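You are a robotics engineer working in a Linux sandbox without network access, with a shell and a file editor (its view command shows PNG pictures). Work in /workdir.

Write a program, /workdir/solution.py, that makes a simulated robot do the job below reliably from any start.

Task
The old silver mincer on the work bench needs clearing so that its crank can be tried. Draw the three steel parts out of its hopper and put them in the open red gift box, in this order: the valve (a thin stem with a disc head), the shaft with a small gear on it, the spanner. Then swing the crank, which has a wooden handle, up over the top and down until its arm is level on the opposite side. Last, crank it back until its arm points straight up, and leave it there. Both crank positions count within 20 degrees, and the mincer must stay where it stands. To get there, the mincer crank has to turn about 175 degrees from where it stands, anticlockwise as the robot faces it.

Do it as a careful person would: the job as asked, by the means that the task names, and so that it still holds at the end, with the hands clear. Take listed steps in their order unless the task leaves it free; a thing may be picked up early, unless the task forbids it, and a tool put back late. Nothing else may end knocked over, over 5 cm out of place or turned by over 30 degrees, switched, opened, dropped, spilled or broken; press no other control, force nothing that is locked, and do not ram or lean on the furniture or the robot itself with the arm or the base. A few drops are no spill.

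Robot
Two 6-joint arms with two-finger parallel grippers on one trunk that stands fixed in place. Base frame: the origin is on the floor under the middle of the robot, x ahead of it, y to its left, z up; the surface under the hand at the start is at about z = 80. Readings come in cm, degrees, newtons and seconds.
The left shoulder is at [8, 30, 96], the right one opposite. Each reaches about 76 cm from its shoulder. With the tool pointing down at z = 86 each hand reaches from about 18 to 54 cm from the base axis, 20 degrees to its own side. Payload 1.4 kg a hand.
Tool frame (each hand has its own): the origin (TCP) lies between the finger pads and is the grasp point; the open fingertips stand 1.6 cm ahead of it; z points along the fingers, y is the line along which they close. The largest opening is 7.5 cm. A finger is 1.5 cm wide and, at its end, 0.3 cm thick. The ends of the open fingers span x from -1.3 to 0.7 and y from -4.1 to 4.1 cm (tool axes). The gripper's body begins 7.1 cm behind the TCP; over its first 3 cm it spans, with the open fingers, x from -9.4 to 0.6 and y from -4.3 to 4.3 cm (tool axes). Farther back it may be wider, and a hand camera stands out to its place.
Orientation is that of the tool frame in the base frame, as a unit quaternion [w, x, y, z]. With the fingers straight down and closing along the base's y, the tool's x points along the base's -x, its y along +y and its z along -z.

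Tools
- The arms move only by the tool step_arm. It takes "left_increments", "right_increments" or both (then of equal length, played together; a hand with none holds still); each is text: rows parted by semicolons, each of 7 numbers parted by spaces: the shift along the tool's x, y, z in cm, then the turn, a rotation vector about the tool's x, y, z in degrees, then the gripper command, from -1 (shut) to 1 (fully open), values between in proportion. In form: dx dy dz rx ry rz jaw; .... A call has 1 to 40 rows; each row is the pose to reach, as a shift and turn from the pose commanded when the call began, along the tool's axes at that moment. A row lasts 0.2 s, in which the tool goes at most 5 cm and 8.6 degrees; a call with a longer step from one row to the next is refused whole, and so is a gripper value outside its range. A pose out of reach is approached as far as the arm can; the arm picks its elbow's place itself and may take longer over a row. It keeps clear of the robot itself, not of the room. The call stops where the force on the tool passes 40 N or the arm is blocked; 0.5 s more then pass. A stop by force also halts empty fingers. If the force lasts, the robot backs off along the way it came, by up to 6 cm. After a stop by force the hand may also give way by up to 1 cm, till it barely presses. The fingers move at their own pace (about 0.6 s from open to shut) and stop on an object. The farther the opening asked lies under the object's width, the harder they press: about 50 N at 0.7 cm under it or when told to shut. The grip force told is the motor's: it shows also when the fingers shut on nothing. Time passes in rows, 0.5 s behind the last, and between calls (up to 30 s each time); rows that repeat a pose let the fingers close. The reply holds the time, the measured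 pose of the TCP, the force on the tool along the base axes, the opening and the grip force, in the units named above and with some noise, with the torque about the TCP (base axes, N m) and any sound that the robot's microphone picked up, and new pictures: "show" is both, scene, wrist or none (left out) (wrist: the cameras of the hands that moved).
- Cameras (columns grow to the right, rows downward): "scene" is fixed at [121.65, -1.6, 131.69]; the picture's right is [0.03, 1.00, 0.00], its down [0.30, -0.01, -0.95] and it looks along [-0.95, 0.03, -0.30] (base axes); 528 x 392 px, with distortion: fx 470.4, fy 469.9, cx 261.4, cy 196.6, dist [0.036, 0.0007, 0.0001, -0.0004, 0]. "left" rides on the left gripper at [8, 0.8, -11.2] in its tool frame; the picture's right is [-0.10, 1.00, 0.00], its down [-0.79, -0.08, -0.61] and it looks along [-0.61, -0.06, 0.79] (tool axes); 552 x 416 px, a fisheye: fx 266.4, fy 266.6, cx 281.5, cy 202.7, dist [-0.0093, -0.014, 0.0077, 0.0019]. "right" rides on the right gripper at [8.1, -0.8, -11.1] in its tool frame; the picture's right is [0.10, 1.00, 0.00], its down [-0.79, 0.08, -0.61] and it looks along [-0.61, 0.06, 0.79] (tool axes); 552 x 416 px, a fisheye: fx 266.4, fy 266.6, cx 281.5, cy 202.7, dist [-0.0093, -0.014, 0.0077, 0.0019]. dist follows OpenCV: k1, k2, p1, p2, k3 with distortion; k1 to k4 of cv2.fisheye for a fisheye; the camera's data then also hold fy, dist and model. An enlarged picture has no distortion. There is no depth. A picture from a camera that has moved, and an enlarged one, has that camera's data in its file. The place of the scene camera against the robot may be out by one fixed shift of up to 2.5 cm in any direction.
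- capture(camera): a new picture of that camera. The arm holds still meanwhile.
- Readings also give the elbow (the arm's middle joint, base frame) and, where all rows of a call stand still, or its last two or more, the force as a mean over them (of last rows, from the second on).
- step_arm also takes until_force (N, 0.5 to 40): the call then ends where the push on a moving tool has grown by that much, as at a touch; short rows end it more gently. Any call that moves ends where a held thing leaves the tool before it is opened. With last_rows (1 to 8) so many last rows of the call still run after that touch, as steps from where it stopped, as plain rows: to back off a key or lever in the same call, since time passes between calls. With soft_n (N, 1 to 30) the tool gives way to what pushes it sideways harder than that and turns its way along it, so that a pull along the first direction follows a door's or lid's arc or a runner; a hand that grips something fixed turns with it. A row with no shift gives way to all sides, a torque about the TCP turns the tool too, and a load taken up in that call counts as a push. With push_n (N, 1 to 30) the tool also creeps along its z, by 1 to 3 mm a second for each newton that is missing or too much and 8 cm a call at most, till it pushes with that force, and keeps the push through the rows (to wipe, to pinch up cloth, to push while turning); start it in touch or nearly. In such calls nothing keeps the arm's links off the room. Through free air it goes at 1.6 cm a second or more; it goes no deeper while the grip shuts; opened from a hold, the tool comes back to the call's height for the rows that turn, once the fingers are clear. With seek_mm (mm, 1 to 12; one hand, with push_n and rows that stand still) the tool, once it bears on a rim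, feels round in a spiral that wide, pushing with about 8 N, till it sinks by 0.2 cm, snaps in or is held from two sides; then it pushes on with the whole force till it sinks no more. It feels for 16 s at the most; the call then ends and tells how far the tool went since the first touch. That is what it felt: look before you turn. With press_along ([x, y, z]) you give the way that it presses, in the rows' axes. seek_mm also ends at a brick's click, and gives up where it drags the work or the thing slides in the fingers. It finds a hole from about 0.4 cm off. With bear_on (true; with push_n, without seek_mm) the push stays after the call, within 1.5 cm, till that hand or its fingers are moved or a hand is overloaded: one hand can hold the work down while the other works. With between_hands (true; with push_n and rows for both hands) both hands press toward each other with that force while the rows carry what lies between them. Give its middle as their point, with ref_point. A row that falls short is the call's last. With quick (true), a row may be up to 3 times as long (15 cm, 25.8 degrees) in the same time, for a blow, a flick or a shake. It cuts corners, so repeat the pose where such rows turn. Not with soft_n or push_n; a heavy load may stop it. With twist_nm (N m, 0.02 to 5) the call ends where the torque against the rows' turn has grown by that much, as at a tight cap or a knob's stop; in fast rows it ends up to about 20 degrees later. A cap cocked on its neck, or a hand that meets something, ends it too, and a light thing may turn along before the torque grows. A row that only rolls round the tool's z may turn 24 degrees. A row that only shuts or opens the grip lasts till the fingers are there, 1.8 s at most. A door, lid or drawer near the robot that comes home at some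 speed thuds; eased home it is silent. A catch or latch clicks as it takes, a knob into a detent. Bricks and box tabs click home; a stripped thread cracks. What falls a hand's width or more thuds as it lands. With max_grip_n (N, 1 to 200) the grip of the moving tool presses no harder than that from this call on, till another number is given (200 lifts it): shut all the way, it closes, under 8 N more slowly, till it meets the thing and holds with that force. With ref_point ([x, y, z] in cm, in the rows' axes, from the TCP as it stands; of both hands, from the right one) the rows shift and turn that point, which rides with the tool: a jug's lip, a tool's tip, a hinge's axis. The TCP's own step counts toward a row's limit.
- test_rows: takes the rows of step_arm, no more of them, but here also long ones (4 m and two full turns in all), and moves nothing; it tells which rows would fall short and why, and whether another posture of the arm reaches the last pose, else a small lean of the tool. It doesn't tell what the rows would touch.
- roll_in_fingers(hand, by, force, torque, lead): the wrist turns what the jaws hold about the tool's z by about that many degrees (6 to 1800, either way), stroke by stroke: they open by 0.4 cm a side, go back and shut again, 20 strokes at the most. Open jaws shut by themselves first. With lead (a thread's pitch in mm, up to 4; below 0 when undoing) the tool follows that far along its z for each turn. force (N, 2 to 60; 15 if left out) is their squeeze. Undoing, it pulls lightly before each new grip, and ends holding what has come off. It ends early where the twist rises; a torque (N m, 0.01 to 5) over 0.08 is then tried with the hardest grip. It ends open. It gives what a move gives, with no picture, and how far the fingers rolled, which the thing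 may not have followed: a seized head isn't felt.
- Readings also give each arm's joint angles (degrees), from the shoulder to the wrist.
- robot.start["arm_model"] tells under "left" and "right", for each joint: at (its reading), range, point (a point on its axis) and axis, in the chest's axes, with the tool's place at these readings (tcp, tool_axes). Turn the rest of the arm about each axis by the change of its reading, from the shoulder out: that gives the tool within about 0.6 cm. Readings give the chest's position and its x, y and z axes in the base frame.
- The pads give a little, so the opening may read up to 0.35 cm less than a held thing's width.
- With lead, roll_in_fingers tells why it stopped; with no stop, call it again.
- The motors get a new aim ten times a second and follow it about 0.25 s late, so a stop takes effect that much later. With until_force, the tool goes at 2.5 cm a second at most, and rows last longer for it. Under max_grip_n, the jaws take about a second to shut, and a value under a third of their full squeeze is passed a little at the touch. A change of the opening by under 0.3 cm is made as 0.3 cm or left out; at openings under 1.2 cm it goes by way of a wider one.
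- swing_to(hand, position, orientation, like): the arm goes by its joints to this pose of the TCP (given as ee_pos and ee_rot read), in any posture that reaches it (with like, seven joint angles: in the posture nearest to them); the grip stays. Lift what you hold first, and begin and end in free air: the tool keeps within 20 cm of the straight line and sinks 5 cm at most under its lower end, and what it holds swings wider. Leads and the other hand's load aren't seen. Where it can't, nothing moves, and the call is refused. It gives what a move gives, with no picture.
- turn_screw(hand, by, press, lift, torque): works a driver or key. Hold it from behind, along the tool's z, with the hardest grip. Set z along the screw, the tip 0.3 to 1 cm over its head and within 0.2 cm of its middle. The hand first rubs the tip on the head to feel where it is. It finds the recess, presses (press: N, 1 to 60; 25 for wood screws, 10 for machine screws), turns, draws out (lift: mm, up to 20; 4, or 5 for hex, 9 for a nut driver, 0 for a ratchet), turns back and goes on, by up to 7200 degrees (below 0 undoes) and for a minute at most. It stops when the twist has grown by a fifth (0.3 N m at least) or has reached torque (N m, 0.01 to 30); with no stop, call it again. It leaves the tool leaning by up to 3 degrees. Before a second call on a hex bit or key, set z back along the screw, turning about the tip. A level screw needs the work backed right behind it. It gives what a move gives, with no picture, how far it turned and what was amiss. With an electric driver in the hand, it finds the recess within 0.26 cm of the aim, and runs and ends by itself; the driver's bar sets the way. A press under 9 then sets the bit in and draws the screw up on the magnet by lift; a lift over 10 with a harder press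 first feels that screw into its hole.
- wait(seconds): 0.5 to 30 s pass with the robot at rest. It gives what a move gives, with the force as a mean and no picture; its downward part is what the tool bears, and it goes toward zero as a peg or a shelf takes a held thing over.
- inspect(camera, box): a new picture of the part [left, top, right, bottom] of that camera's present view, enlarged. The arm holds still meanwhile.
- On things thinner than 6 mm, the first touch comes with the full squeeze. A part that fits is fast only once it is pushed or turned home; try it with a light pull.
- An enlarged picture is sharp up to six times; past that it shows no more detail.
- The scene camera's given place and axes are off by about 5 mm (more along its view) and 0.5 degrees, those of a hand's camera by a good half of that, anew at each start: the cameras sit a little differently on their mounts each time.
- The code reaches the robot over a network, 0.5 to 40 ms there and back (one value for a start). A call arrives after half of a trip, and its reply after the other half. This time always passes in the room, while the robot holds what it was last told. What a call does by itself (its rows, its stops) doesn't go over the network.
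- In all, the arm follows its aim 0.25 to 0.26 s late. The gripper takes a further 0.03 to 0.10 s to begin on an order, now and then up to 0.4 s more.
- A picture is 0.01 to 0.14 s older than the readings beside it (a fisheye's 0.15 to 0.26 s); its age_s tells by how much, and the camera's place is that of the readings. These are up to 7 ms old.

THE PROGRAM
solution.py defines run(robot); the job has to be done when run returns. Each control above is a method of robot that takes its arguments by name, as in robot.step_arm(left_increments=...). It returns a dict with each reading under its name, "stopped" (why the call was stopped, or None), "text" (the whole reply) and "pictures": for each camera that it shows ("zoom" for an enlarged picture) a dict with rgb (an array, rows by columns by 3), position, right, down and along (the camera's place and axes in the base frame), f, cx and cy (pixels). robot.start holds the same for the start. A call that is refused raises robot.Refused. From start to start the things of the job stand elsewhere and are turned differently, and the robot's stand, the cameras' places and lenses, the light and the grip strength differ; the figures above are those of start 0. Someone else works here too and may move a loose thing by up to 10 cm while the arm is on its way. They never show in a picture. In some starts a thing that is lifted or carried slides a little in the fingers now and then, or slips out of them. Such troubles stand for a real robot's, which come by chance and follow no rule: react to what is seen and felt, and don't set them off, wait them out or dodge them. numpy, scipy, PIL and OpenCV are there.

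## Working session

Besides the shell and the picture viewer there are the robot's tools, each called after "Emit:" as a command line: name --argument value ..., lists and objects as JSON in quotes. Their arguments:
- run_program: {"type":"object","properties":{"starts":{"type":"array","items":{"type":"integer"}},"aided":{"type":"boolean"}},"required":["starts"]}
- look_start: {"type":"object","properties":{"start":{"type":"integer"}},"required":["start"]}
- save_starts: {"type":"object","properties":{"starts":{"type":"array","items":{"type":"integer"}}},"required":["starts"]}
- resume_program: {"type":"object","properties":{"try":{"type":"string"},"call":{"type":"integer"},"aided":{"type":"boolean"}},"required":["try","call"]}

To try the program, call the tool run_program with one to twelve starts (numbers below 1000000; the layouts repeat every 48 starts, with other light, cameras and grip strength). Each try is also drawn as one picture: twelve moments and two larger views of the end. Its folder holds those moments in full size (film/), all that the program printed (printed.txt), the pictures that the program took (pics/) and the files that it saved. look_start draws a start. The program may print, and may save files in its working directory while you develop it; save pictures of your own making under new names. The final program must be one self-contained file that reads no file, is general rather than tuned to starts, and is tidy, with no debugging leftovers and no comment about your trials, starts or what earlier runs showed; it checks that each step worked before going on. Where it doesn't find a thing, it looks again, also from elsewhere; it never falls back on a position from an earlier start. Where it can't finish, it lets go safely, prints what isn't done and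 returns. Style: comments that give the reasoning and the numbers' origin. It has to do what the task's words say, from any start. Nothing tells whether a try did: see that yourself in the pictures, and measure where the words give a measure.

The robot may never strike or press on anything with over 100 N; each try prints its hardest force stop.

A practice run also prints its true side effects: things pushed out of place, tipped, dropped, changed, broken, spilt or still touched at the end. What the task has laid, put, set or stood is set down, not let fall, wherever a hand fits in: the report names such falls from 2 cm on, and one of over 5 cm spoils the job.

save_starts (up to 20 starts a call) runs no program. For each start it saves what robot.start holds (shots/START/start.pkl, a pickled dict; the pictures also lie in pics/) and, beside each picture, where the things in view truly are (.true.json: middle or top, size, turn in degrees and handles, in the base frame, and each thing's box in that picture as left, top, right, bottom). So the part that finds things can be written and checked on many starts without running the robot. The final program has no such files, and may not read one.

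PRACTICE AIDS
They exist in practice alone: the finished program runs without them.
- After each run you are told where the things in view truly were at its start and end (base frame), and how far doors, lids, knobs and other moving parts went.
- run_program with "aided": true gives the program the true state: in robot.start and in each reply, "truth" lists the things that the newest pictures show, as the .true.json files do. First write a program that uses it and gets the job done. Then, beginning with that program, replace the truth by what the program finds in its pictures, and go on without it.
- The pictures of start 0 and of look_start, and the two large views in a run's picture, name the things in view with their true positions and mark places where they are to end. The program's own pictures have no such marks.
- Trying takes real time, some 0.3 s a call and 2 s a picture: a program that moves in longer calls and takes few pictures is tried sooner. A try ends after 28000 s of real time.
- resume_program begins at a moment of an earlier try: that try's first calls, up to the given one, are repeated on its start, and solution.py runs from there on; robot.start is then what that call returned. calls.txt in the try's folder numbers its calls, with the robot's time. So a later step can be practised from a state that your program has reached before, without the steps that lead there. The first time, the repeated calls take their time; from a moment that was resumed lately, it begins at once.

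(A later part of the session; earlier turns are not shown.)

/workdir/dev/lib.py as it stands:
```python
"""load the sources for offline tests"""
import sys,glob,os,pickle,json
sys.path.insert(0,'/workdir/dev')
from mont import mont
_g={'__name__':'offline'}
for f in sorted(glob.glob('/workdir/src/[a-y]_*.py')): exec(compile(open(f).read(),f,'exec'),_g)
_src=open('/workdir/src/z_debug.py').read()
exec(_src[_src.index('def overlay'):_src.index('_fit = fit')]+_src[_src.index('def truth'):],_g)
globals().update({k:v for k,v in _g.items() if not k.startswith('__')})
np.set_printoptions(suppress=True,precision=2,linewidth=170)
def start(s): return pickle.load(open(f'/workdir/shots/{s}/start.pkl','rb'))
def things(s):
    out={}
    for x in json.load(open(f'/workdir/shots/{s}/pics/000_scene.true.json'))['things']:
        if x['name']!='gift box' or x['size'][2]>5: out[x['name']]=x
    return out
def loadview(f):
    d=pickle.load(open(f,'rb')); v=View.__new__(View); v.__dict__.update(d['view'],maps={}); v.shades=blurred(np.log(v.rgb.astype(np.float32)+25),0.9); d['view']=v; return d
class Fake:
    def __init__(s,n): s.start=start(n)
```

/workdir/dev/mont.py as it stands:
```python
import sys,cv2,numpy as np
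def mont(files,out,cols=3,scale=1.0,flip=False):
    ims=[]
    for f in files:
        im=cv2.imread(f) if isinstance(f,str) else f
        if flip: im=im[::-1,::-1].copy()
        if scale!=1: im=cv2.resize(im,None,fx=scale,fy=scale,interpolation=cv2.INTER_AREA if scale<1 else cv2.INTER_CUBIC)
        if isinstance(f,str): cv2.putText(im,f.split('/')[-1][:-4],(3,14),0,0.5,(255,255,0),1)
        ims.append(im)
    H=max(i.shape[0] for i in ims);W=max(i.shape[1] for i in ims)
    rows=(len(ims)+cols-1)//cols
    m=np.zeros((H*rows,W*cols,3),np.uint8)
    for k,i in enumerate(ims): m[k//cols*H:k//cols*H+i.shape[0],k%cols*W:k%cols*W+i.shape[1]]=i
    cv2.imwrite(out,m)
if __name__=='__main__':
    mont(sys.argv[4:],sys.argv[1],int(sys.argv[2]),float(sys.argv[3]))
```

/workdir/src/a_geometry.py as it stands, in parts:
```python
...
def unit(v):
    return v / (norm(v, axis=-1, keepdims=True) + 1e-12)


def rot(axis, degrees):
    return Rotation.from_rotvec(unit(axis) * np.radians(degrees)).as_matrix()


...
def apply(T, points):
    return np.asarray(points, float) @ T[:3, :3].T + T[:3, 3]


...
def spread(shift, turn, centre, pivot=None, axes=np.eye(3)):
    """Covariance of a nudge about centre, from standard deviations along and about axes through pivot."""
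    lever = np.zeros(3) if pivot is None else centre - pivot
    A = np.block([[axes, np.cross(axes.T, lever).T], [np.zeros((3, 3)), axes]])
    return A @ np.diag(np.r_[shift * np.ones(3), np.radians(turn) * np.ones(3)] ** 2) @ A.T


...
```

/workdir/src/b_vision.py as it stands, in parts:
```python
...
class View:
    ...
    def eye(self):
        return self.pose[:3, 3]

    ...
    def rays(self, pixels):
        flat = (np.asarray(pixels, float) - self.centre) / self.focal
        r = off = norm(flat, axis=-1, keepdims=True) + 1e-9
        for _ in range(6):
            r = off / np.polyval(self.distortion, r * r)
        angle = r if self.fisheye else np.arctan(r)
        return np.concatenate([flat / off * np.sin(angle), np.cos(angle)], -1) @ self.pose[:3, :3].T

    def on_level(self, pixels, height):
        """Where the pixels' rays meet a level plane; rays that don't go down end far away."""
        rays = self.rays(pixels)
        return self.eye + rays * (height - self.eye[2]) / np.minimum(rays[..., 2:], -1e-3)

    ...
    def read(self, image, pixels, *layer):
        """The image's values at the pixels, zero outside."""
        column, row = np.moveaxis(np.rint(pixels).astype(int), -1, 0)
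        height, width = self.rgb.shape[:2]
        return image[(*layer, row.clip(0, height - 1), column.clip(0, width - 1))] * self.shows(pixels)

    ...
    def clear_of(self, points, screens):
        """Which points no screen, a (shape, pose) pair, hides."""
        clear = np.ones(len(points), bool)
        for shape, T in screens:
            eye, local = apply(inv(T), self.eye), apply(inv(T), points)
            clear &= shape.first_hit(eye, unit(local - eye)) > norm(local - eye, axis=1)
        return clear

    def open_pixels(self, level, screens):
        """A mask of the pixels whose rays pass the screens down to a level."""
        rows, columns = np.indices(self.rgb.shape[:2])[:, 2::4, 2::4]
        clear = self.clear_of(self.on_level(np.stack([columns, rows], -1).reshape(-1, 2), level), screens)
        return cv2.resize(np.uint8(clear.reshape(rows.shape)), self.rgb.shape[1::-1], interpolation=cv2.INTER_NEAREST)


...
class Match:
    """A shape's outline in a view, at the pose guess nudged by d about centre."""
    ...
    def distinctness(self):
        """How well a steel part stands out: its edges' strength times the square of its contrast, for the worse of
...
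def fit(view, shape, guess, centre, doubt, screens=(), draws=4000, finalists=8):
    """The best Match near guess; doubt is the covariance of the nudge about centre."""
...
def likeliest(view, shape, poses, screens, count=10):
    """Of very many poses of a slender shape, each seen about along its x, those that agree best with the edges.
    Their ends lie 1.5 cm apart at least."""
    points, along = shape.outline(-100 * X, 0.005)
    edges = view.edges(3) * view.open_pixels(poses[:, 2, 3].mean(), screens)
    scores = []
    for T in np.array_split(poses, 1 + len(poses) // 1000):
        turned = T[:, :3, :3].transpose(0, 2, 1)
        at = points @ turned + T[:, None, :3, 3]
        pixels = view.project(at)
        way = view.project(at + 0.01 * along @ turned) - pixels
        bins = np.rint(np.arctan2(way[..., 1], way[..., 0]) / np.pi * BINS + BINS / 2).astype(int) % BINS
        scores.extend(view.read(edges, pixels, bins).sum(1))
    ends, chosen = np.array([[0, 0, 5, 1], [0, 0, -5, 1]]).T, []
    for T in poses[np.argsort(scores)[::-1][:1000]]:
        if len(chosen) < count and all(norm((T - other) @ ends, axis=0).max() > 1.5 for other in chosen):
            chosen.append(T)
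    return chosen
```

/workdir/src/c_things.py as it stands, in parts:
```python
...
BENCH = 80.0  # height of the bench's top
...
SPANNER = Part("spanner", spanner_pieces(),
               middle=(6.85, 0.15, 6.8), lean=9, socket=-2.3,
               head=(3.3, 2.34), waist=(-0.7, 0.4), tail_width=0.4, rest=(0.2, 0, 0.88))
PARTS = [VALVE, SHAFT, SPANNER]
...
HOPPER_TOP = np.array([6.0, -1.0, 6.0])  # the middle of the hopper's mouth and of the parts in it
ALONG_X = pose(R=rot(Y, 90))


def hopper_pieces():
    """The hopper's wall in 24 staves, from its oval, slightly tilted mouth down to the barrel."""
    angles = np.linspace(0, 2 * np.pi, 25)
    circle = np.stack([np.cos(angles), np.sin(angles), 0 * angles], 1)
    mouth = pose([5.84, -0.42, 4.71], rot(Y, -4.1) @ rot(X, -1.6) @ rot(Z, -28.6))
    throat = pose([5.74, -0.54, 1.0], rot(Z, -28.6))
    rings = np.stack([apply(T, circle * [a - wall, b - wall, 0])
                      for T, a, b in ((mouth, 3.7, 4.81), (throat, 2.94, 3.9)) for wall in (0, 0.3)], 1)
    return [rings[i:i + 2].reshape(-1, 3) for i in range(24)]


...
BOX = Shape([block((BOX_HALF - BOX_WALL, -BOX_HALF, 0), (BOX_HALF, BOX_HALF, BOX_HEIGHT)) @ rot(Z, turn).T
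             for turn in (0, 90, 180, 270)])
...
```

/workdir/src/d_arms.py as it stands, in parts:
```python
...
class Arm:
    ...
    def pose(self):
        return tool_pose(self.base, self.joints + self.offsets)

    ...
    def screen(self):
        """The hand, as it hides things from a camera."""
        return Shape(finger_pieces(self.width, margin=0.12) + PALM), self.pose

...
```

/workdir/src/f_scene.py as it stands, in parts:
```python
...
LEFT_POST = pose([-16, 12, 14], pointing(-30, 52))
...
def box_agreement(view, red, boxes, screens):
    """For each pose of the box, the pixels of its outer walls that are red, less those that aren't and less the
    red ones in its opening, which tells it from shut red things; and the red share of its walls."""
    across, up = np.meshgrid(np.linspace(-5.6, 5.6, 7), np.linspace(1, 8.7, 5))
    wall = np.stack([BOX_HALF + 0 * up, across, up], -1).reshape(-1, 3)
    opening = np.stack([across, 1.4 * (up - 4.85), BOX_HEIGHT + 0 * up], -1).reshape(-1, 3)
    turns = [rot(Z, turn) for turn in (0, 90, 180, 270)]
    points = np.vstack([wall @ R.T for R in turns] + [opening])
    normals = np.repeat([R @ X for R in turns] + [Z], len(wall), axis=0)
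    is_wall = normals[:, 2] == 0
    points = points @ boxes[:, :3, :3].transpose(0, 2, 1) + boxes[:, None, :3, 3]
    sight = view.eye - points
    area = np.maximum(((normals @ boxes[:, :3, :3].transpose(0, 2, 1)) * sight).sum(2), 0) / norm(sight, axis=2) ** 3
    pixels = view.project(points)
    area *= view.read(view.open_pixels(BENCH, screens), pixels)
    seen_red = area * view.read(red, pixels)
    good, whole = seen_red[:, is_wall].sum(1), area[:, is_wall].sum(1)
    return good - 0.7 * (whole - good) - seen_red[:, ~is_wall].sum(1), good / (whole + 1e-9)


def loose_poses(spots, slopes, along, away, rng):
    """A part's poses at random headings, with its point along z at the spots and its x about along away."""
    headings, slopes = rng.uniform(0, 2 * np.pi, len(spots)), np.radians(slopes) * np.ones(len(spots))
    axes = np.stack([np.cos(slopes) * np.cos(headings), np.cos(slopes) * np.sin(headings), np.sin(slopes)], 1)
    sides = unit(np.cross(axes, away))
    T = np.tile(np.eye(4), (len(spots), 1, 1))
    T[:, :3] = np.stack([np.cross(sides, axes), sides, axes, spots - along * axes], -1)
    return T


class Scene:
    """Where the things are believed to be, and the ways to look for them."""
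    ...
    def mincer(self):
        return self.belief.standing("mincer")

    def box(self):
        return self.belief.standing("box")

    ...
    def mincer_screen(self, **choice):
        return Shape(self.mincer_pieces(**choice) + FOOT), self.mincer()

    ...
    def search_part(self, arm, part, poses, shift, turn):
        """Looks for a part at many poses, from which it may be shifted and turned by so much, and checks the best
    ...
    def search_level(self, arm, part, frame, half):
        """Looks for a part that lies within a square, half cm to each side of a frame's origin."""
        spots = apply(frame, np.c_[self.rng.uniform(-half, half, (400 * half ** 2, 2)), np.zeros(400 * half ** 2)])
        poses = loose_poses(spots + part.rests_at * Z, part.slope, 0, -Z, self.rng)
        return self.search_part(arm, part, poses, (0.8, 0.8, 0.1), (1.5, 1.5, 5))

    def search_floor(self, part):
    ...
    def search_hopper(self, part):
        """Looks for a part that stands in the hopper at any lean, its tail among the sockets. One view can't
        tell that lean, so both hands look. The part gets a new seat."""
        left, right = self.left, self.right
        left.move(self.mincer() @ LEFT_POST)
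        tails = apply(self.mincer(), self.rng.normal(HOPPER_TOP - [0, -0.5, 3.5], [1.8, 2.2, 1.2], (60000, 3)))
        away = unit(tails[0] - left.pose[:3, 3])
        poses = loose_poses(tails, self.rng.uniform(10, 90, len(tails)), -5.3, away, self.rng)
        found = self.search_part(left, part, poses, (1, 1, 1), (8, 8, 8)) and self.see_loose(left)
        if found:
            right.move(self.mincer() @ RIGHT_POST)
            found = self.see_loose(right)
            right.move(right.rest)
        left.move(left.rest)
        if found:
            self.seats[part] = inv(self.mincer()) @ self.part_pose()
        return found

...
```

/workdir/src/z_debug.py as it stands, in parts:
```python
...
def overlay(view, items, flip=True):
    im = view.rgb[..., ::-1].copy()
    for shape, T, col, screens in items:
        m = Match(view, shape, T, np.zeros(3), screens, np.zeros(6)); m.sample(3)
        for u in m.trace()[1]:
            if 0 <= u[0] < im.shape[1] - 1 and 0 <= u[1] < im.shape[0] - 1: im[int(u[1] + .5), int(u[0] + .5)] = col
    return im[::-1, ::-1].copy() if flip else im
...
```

View /workdir/dev/m.png

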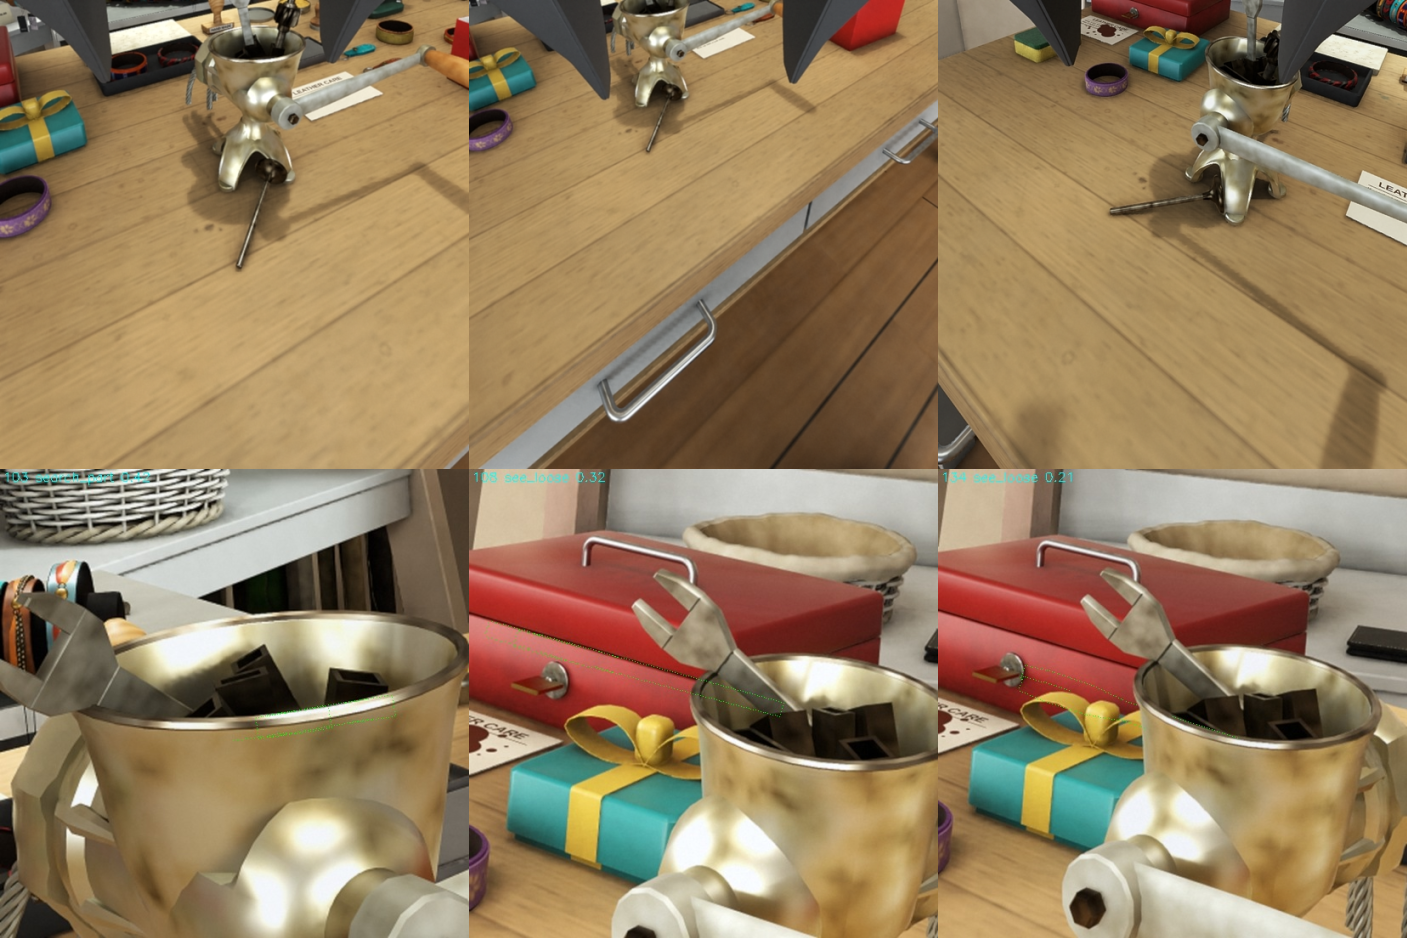

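```bash
cd /workdir && python - <<'E'
def sub(f,a,b):
    s=open(f).read(); assert s.count(a)==1,(f,a,s.count(a)); open(f,'w').write(s.replace(a,b))
sub('src/c_things.py','''def hopper_pieces():
    """The hopper's wall in 24 staves, from its oval, slightly tilted mouth down to the barrel."""
    angles = np.linspace(0, 2 * np.pi, 25)
    circle = np.stack([np.cos(angles), np.sin(angles), 0 * angles], 1)
    mouth = pose([5.84, -0.42, 4.71], rot(Y, -4.1) @ rot(X, -1.6) @ rot(Z, -28.6))
    throat = pose([5.74, -0.54, 1.0], rot(Z, -28.6))
    rings = np.stack([apply(T, circle * [a - wall, b - wall, 0])
                      for T, a, b in ((mouth, 3.7, 4.81), (throat, 2.94, 3.9)) for wall in (0, 0.3)], 1)
    return [rings[i:i + 2].reshape(-1, 3) for i in range(24)]
''','''# The hopper's oval, slightly tilted mouth, and its throat at the barrel: each a frame and two half axes.
MOUTH = pose([5.84, -0.42, 4.71], rot(Y, -4.1) @ rot(X, -1.6) @ rot(Z, -28.6)), (3.7, 4.81)
THROAT = pose([5.74, -0.54, 1.0], rot(Z, -28.6)), (2.94, 3.9)


def in_oval(oval, angles, inset, shares=1):
    """Points at these angles, at shares of the way out to an oval that is drawn in by inset."""
    frame, (a, b) = oval
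    return apply(frame, (shares * np.array([(a - inset) * np.cos(angles), (b - inset) * np.sin(angles), 0 * angles])).T)


def hopper_pieces():
    """The hopper's wall in 24 staves."""
    angles = np.linspace(0, 2 * np.pi, 25)
    rings = np.stack([in_oval(oval, angles, wall) for oval in (MOUTH, THROAT) for wall in (0, 0.3)], 1)
    return [rings[i:i + 2].reshape(-1, 3) for i in range(24)]
''')
sub('src/c_things.py','''ALONG_X = pose(R=rot(Y, 90))


# The hopper's''','''ALONG_X = pose(R=rot(Y, 90))

# The hopper's''')
sub('src/f_scene.py','''def loose_poses(spots, slopes, along, away, rng):
    """A part's poses at random headings, with its point along z at the spots and its x about along away."""
    headings, slopes = rng.uniform(0, 2 * np.pi, len(spots)), np.radians(slopes) * np.ones(len(spots))
    axes = np.stack([np.cos(slopes) * np.cos(headings), np.cos(slopes) * np.sin(headings), np.sin(slopes)], 1)
    sides = unit(np.cross(axes, away))
    T = np.tile(np.eye(4), (len(spots), 1, 1))
    T[:, :3] = np.stack([np.cross(sides, axes), sides, axes, spots - along * axes], -1)
    return T
''','''def loose_poses(middles, axes, away):
    """A part's poses from its middles and axes, with its x about along away."""
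    sides = unit(np.cross(axes, away))
    T = np.tile(np.eye(4), (len(middles), 1, 1))
    T[:, :3] = np.stack([np.cross(sides, axes), sides, axes, middles], -1)
    return T


def lying_poses(part, half, rng):
    """Random poses of a part that lies on a level square, half cm to each side of the origin."""
    count, slope = 400 * half ** 2, np.radians(part.slope)
    middles = np.c_[rng.uniform(-half, half, (count, 2)), np.full(count, part.rests_at)]
    axes = np.cos(slope) * unit(rng.normal(size=(count, 3)) * [1, 1, 0]) + np.sin(slope) * Z
    return loose_poses(middles, axes, -Z)


def leaning_poses(part, eye, rng, count=60000):
    """Random poses, in the mincer's frame, of a part that has fallen back into the hopper: its tail beside or
    on the sockets, its shank through the mouth and in half of them against the rim."""
    angles, shares = rng.uniform(0, 2 * np.pi, (2, count)), np.sqrt(rng.uniform(0, 1, (2, count)))
    tails = in_oval(THROAT, angles[0], 0.3, shares[0]) + rng.uniform(-0.7, 3, (count, 1)) * Z
    axes = unit(in_oval(MOUTH, angles[1], 0.6, np.minimum(1.4 * shares[1], 1)) - tails)
    roll = rng.normal(size=(count, 3)) * (part is SPANNER)  # the other parts look alike from all sides
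    return loose_poses(tails - part.shape.corners[:, 2].min() * axes, axes, unit(tails - eye) + 0.7 * roll)
''')
sub('src/f_scene.py','''        spots = apply(frame, np.c_[self.rng.uniform(-half, half, (400 * half ** 2, 2)), np.zeros(400 * half ** 2)])
        poses = loose_poses(spots + part.rests_at * Z, part.slope, 0, -Z, self.rng)
        return self.search_part(arm, part, poses, (0.8, 0.8, 0.1), (1.5, 1.5, 5))
''','''        return self.search_part(arm, part, frame @ lying_poses(part, half, self.rng), (0.8, 0.8, 0.1), (1.5, 1.5, 5))
''')
sub('src/f_scene.py','''        tails = apply(self.mincer(), self.rng.normal(HOPPER_TOP - [0, -0.5, 3.5], [1.8, 2.2, 1.2], (60000, 3)))
        away = unit(tails[0] - left.pose[:3, 3])
        poses = loose_poses(tails, self.rng.uniform(10, 90, len(tails)), -5.3, away, self.rng)
''','''        poses = self.mincer() @ leaning_poses(part, apply(LEFT_POST, left.lens.eye), self.rng)
''')
E
cat > dev/h2.py <<'E'
"""offline: first view of search_hopper"""
from lib import *
import lib
def load(f):
    d=loadview(f); sc=Scene(Fake(0)); sc.belief.state[:]=d['state']
    if d.get('cov') is not None: sc.belief.covariance[:]=d['cov']
    for a in (sc.left,sc.right):
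        if d.get('arms'): a.joints,a.width,a.mount,a.laden,a.lens.pose=d['arms'][a.side]
    arm=getattr(sc,d['side']); arm.joints,arm.width=d['joints'],d['width']
    sc.seats={p:d['job']['seats'][p.name] for p in PARTS if p.name in d['job']['seats']}
    return d,sc,arm,next(p for p in PARTS if p.name==d['job']['part'])
NAME=dict(valve='engine valve',shaft='pinion shaft',spanner='old spanner')
if __name__=='__main__':
  ims=[]
  for f in sys.argv[1:]:
    d,sc,arm,part=load(f); view=d['view']; t=d['truth'].get(NAME[part.name]); print(f,part.name,t and (t['centre'],t['yaw'],t['tilt']))
    poses=sc.mincer()@leaning_poses(part,apply(LEFT_POST,arm.lens.eye),sc.rng)
    screens=[arm.screen(),sc.mincer_screen(),(BOX,sc.box())]
    ms=[fit(view,part.shape,T,T[:3,3],spread(float(os.environ.get('S',1)),float(os.environ.get('T',8)),T[:3,3]),screens,draws=600,finalists=3) for T in likeliest(view,part.shape,poses,screens)]
    for m in ms: print('   guess',m.guess[:3,3],m.guess[:3,2],'fit',m.pose[:3,3],m.pose[:3,2],'q %.2f n %d score %.0f dist %.2f'%(m.quality,m.count,m.score,m.distinctness()))
    ims+=[overlay(view,[(part.shape,m.pose,(0,255,0),screens)]) for m in (max(ms,key=lambda m:m.score),max(ms,key=Match.distinctness))]
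  mont(ims,'/workdir/dev/m.png',4,.7)
E
grep -n -A4 "> search_hopper" runs/023_start110/log.txt | grep -E "DIST" | head -2; ls runs/026_start7/v10[0-2].pkl runs/023_start110/v04*.pkl; cd dev; python h2.py ../runs/026_start7/v101.pkl ../runs/026_start7/v127.pkl ../runs/023_start110/v043.pkl
```

```text
104-DIST 45 0.29 [63.64  6.9  95.56]
runs/023_start110/v040.pkl
runs/023_start110/v043.pkl
runs/023_start110/v044.pkl
runs/023_start110/v047.pkl
runs/023_start110/v049.pkl
runs/026_start7/v101.pkl
runs/026_start7/v102.pkl
../runs/026_start7/v101.pkl spanner ([66.9, 2.5, 94.9], 85.0, 56)
   guess [62.47  3.03 95.52] [-0.95 -0.2   0.23] fit [62.61  3.07 95.02] [-0.94 -0.22  0.26] q 0.43 n 57 score 15 dist 0.28
   guess [61.19  2.71 95.72] [-0.64  0.74  0.22] fit [61.5   2.99 95.32] [-0.63  0.73  0.27] q 0.41 n 55 score 14 dist 0.15
   guess [62.17  0.27 95.33] [-0.94  0.11  0.32] fit [62.15  0.32 94.91] [-0.95  0.07  0.31] q 0.32 n 58 score 9 dist 0.10
   guess [60.98  4.45 96.16] [-0.91  0.3   0.27] fit [61.41  4.78 96.17] [-0.93  0.34  0.17] q 0.27 n 42 score 5 dist 0.16
   guess [61.79  4.09 95.78] [-0.34  0.92  0.2 ] fit [61.68  3.79 95.47] [-0.29  0.92  0.27] q 0.39 n 63 score 15 dist 0.21
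   guess [63.28  1.97 95.08] [-0.62  0.72  0.31] fit [63.69  2.68 94.68] [-0.65  0.71  0.28] q 0.46 n 52 score 16 dist 0.21
   guess [64.04  2.52 94.97] [-0.4   0.86  0.3 ] fit [63.74  2.35 94.55] [-0.34  0.89  0.32] q 0.44 n 47 score 13 dist 0.13
   guess [62.68  3.09 95.45] [-0.96  0.1   0.27] fit [63.01  3.33 94.94] [-0.95  0.08  0.29] q 0.41 n 51 score 12 dist 0.27
   guess [63.45  1.84 95.04] [-0.96 -0.14  0.26] fit [62.73  1.05 94.89] [-0.94 -0.21  0.28] q 0.36 n 58 score 12 dist 0.17
   guess [60.87  2.07 95.76] [-0.9   0.35  0.27] fit [60.64  1.65 96.02] [-0.91  0.35  0.24] q 0.30 n 51 score 7 dist 0.12
../runs/026_start7/v127.pkl spanner ([66.9, 2.5, 94.9], 85.0, 56)
   guess [61.06  4.16 96.1 ] [-0.91  0.3   0.27] fit [61.4   3.98 95.58] [-0.91  0.3   0.28] q 0.35 n 49 score 9 dist 0.12
   guess [63.85  3.36 95.26] [-0.67  0.69  0.26] fit [63.94  3.42 94.86] [-0.67  0.69  0.28] q 0.44 n 53 score 15 dist 0.16
   guess [62.54  2.74 95.46] [-0.95 -0.2   0.23] fit [62.78  2.87 95.07] [-0.95 -0.2   0.24] q 0.45 n 57 score 17 dist 0.28
   guess [61.26  2.41 95.66] [-0.64  0.74  0.22] fit [61.7   2.72 95.35] [-0.63  0.73  0.26] q 0.45 n 61 score 18 dist 0.20
   guess [60.93  1.77 95.7 ] [-0.9   0.35  0.27] fit [60.76  1.35 96.  ] [-0.9   0.35  0.24] q 0.29 n 46 score 6 dist 0.11
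   guess [63.2   0.89 95.01] [-0.95  0.11  0.29] fit [63.33  0.82 95.2 ] [-0.98  0.12  0.18] q 0.30 n 38 score 6 dist 0.13
   guess [62.75  2.79 95.39] [-0.96  0.1   0.27] fit [62.88  2.57 95.02] [-0.96  0.09  0.28] q 0.43 n 53 score 14 dist 0.28
   guess [63.11  1.53 95.13] [-0.92 -0.35  0.17] fit [62.86  1.3  94.91] [-0.91 -0.37  0.21] q 0.39 n 63 score 15 dist 0.08
   guess [61.86  3.79 95.72] [-0.34  0.92  0.2 ] fit [61.64  3.45 95.52] [-0.24  0.94  0.25] q 0.39 n 67 score 16 dist 0.23
   guess [62.1   5.08 95.99] [-0.67  0.69  0.29] fit [61.95  4.94 95.6 ] [-0.67  0.69  0.29] q 0.38 n 56 score 12 dist 0.09
../runs/023_start110/v043.pkl valve ([64.2, 6.2, 95.9], 62.0, 51)
   guess [55.94  5.32 96.47] [-0.8   0.48  0.37] fit [55.92  4.93 96.37] [-0.81  0.46  0.37] q 0.15 n 57 score -0 dist 0.00
   guess [65.84  5.91 96.43] [ 0.9  -0.33  0.3 ] fit [65.98  5.9  95.87] [ 0.83 -0.31  0.47] q 0.47 n 61 score 19 dist 0.23
   guess [64.31  6.53 95.98] [ 0.88 -0.29  0.38] fit [64.56  6.53 95.75] [ 0.79 -0.29  0.54] q 0.52 n 61 score 22 dist 0.29
   guess [59.08  9.04 97.14] [-0.67  0.44  0.6 ] fit [59.29  9.12 97.79] [-0.7   0.32  0.64] q 0.23 n 80 score 5 dist 0.06
   guess [66.52  5.91 97.25] [ 0.84 -0.27  0.46] fit [66.32  5.72 95.71] [ 0.82 -0.3   0.49] q 0.49 n 55 score 18 dist 0.27
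   guess [63.68  6.74 95.67] [ 0.76 -0.22  0.62] fit [63.85  6.81 95.59] [ 0.75 -0.27  0.6 ] q 0.49 n 63 score 21 dist 0.27
   guess [65.38  6.23 97.  ] [ 0.76 -0.29  0.58] fit [65.14  6.24 95.6 ] [ 0.78 -0.29  0.55] q 0.54 n 52 score 19 dist 0.31
   guess [55.19  8.83 96.15] [-0.79  0.56  0.26] fit [54.97 10.03 95.  ] [-0.77  0.62  0.17] q 0.20 n 68 score 1 dist 0.00
   guess [60.9   2.72 99.67] [ 0.11 -0.07  0.99] fit [59.85  2.82 99.79] [ 0.11 -0.04  0.99] q 0.36 n 104 score 21 dist 0.07
   guess [56.88  4.88 95.51] [-0.76  0.43  0.49] fit [57.08  4.63 95.19] [-0.75  0.41  0.51] q 0.17 n 56 score 1 dist 0.00
```

```bash
cd /workdir && python - <<'E'
def sub(f,a,b):
    s=open(f).read(); assert s.count(a)==1,(f,a,s.count(a)); open(f,'w').write(s.replace(a,b))
sub('src/b_vision.py','''    def open_pixels(self, level, screens):
        """A mask of the pixels whose rays pass the screens down to a level."""
        rows, columns = np.indices(self.rgb.shape[:2])[:, 2::4, 2::4]
        clear = self.clear_of(self.on_level(np.stack([columns, rows], -1).reshape(-1, 2), level), screens)
        return cv2.resize(np.uint8(clear.reshape(rows.shape)), self.rgb.shape[1::-1], interpolation=cv2.INTER_NEAREST)
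''','''    def open_pixels(self, screens):
        """A mask of the pixels that show none of the screens, nor their outlines."""
        rows, columns = np.indices(self.rgb.shape[:2])[:, 2::4, 2::4]
        clear = self.clear_of(self.eye + 1000 * self.rays(np.stack([columns, rows], -1).reshape(-1, 2)), screens)
        mask = cv2.erode(np.uint8(clear.reshape(rows.shape)), np.ones((3, 3)))
        return cv2.resize(mask, self.rgb.shape[1::-1], interpolation=cv2.INTER_NEAREST)
''')
sub('src/b_vision.py','view.open_pixels(poses[:, 2, 3].mean(), screens)','view.open_pixels(screens)')
sub('src/f_scene.py','view.open_pixels(BENCH, screens)','view.open_pixels(screens)')
E
cd dev; python h2.py ../runs/026_start7/v101.pkl ../runs/023_start110/v043.pkl
```

```text
../runs/026_start7/v101.pkl spanner ([66.9, 2.5, 94.9], 85.0, 56)
   guess [65.67 -1.36 98.56] [ 0.06 -0.04  1.  ] fit [65.89 -1.12 99.22] [ 0.05 -0.04  1.  ] q 0.43 n 81 score 22 dist 0.08
   guess [64.22 -0.38 98.64] [ 0.2  -0.17  0.96] fit [64.24 -0.34 99.25] [ 0.23 -0.13  0.97] q 0.40 n 89 score 22 dist 0.07
   guess [63.8  -0.32 97.53] [-0.21  0.08  0.97] fit [63.92 -0.17 99.27] [-0.17  0.13  0.98] q 0.39 n 86 score 19 dist 0.08
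   guess [61.02  1.86 98.69] [-0.37  0.15  0.92] fit [61.11  1.85 99.52] [-0.32  0.19  0.93] q 0.40 n 92 score 23 dist 0.07
   guess [68.11 -1.92 97.55] [ 0.37 -0.45  0.82] fit [67.7  -2.24 99.15] [ 0.41 -0.26  0.87] q 0.46 n 79 score 22 dist 0.12
   guess [67.44 -2.71 98.33] [ 0.38 -0.07  0.92] fit [66.18 -4.97 98.54] [ 0.35 -0.1   0.93] q 0.52 n 76 score 24 dist 0.18
   guess [63.48 -0.18 99.22] [-0.18  0.12  0.98] fit [63.84  0.15 99.39] [-0.11  0.07  0.99] q 0.43 n 85 score 24 dist 0.09
   guess [66.39 -2.08 98.29] [ 0.57 -0.19  0.8 ] fit [65.34 -4.34 98.87] [ 0.57 -0.27  0.77] q 0.50 n 77 score 23 dist 0.23
   guess [68.88 -3.11 98.02] [ 0.51 -0.44  0.74] fit [68.81 -3.63 99.65] [ 0.58 -0.33  0.75] q 0.39 n 68 score 14 dist 0.19
   guess [67.58 -2.89 97.2 ] [ 0.43 -0.37  0.82] fit [67.37 -3.32 98.92] [ 0.5  -0.19  0.85] q 0.32 n 70 score 9 dist 0.09
../runs/023_start110/v043.pkl valve ([64.2, 6.2, 95.9], 62.0, 51)
   guess [65.84  5.91 96.43] [ 0.9  -0.33  0.3 ] fit [65.98  5.9  95.87] [ 0.83 -0.31  0.47] q 0.47 n 61 score 19 dist 0.23
   guess [60.9   2.72 99.67] [ 0.11 -0.07  0.99] fit [59.85  2.82 99.79] [ 0.11 -0.04  0.99] q 0.36 n 104 score 21 dist 0.07
   guess [64.35  6.53 96.01] [ 0.88 -0.25  0.41] fit [64.59  6.5  95.68] [ 0.78 -0.29  0.56] q 0.53 n 63 score 23 dist 0.27
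   guess [60.21  3.56 99.67] [ 0.09 -0.29  0.95] fit [58.98  2.03 99.26] [ 0.06 -0.33  0.94] q 0.26 n 74 score 6 dist 0.00
   guess [59.32  2.94 99.93] [0.02 0.05 1.  ] fit [59.    3.4  99.96] [0.01 0.03 1.  ] q 0.37 n 105 score 23 dist 0.08
   guess [62.82  1.28 99.38] [ 0.21 -0.29  0.93] fit [60.69  2.28 99.65] [ 0.33 -0.2   0.92] q 0.38 n 89 score 17 dist 0.11
   guess [63.51  6.45 95.55] [ 0.79 -0.14  0.59] fit [63.81  6.83 95.58] [ 0.75 -0.27  0.6 ] q 0.50 n 64 score 22 dist 0.27
   guess [59.86  3.18 99.61] [ 0.3  -0.16  0.94] fit [59.4   3.1  99.71] [ 0.33 -0.19  0.93] q 0.35 n 98 score 20 dist 0.10
   guess [61.61  1.63 99.64] [ 0.26 -0.25  0.93] fit [61.04  1.98 99.71] [ 0.35 -0.2   0.91] q 0.39 n 86 score 20 dist 0.09
   guess [63.46  1.33 98.37] [ 0.42 -0.37  0.83] fit [63.42  1.09 99.79] [ 0.43 -0.21  0.88] q 0.32 n 77 score 11 dist 0.07
```

View /workdir/dev/m.png

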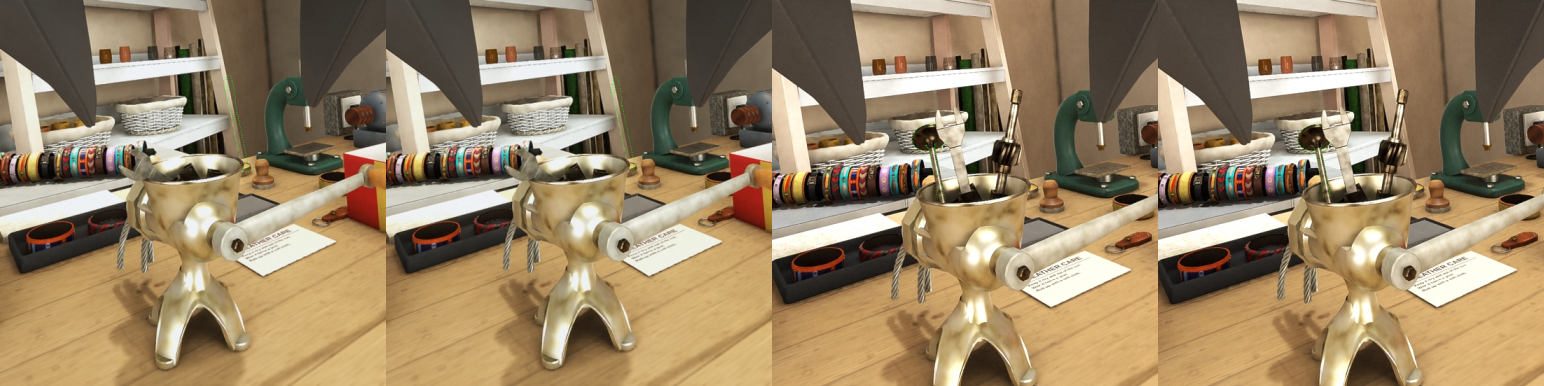

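```bash
cd /workdir && ls runs/026_start7/film | head -20; python - <<'E'
import sys,glob; sys.path.insert(0,'dev')
from mont import mont
import cv2
ims=[cv2.imread('shots/%d/pics/000_scene.png'%s) for s in (7,0,22)]
mont(ims,'dev/m.png',3,1.0)
E
```

```text
00_0s.png
01_36s.png
02_73s.png
03_113s.png
04_163s.png
05_225s.png
06_349s.png
07_482s.png
08_631s.png
09_743s.png
10_869s.png
11_1001s.png
```

View /workdir/dev/m.png

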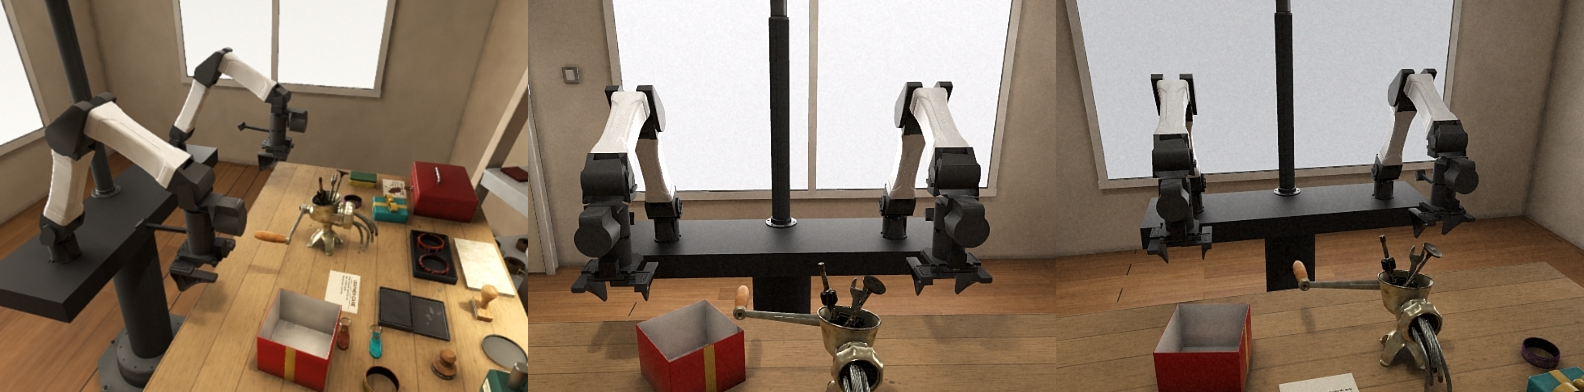

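```bash
cd /workdir; ls; ls src dev; cat dev/mk.sh; wc -l src/*.py
```

```text
dev
pics
runs
shots
solution.py
src
src_016
start0
dev:
arm.py
ba.py
base.py
build.sh
c1.py
e1.py
e2.py
e3.py
e4.py
e5.py
e6.py
fs.py
grid.py
h1.py
h2.py
handerr.pkl
k1.py
lib.py
m.png
m1.png
m2.png
mk.sh
model.py
model2.py
mont.py
par.pkl
r1.py
r9.py
rect.py
scenes0.png
scenes1.png
scenes2.png
shift.pkl
show.py
sm.py
solution_011.py
t1.py
t2.py
t3.py
t4.py
t5.py
t6.py
t7.py
t8.py
tri.py
u1.py
u10.py
u11.py
u12.py
u2.py
u3.py
u4.py
u5.py
u6.py
u7.py
u8.py
u9.py
vis.py
x_draw.py
x_head.py
x_slip.py
x_slip2.py

src:
a_geometry.py
b_vision.py
c_things.py
d_arms.py
e_plan.py
f_scene.py
g_job.py
z_debug.py
#!/bin/bash
cd /workdir; cat src/[a-y]_*.py src/z_debug.py "$@" > solution.py
  159 src/a_geometry.py
  209 src/b_vision.py
  114 src/c_things.py
  291 src/d_arms.py
  221 src/e_plan.py
  328 src/f_scene.py
  426 src/g_job.py
   83 src/z_debug.py
 1831 total
```

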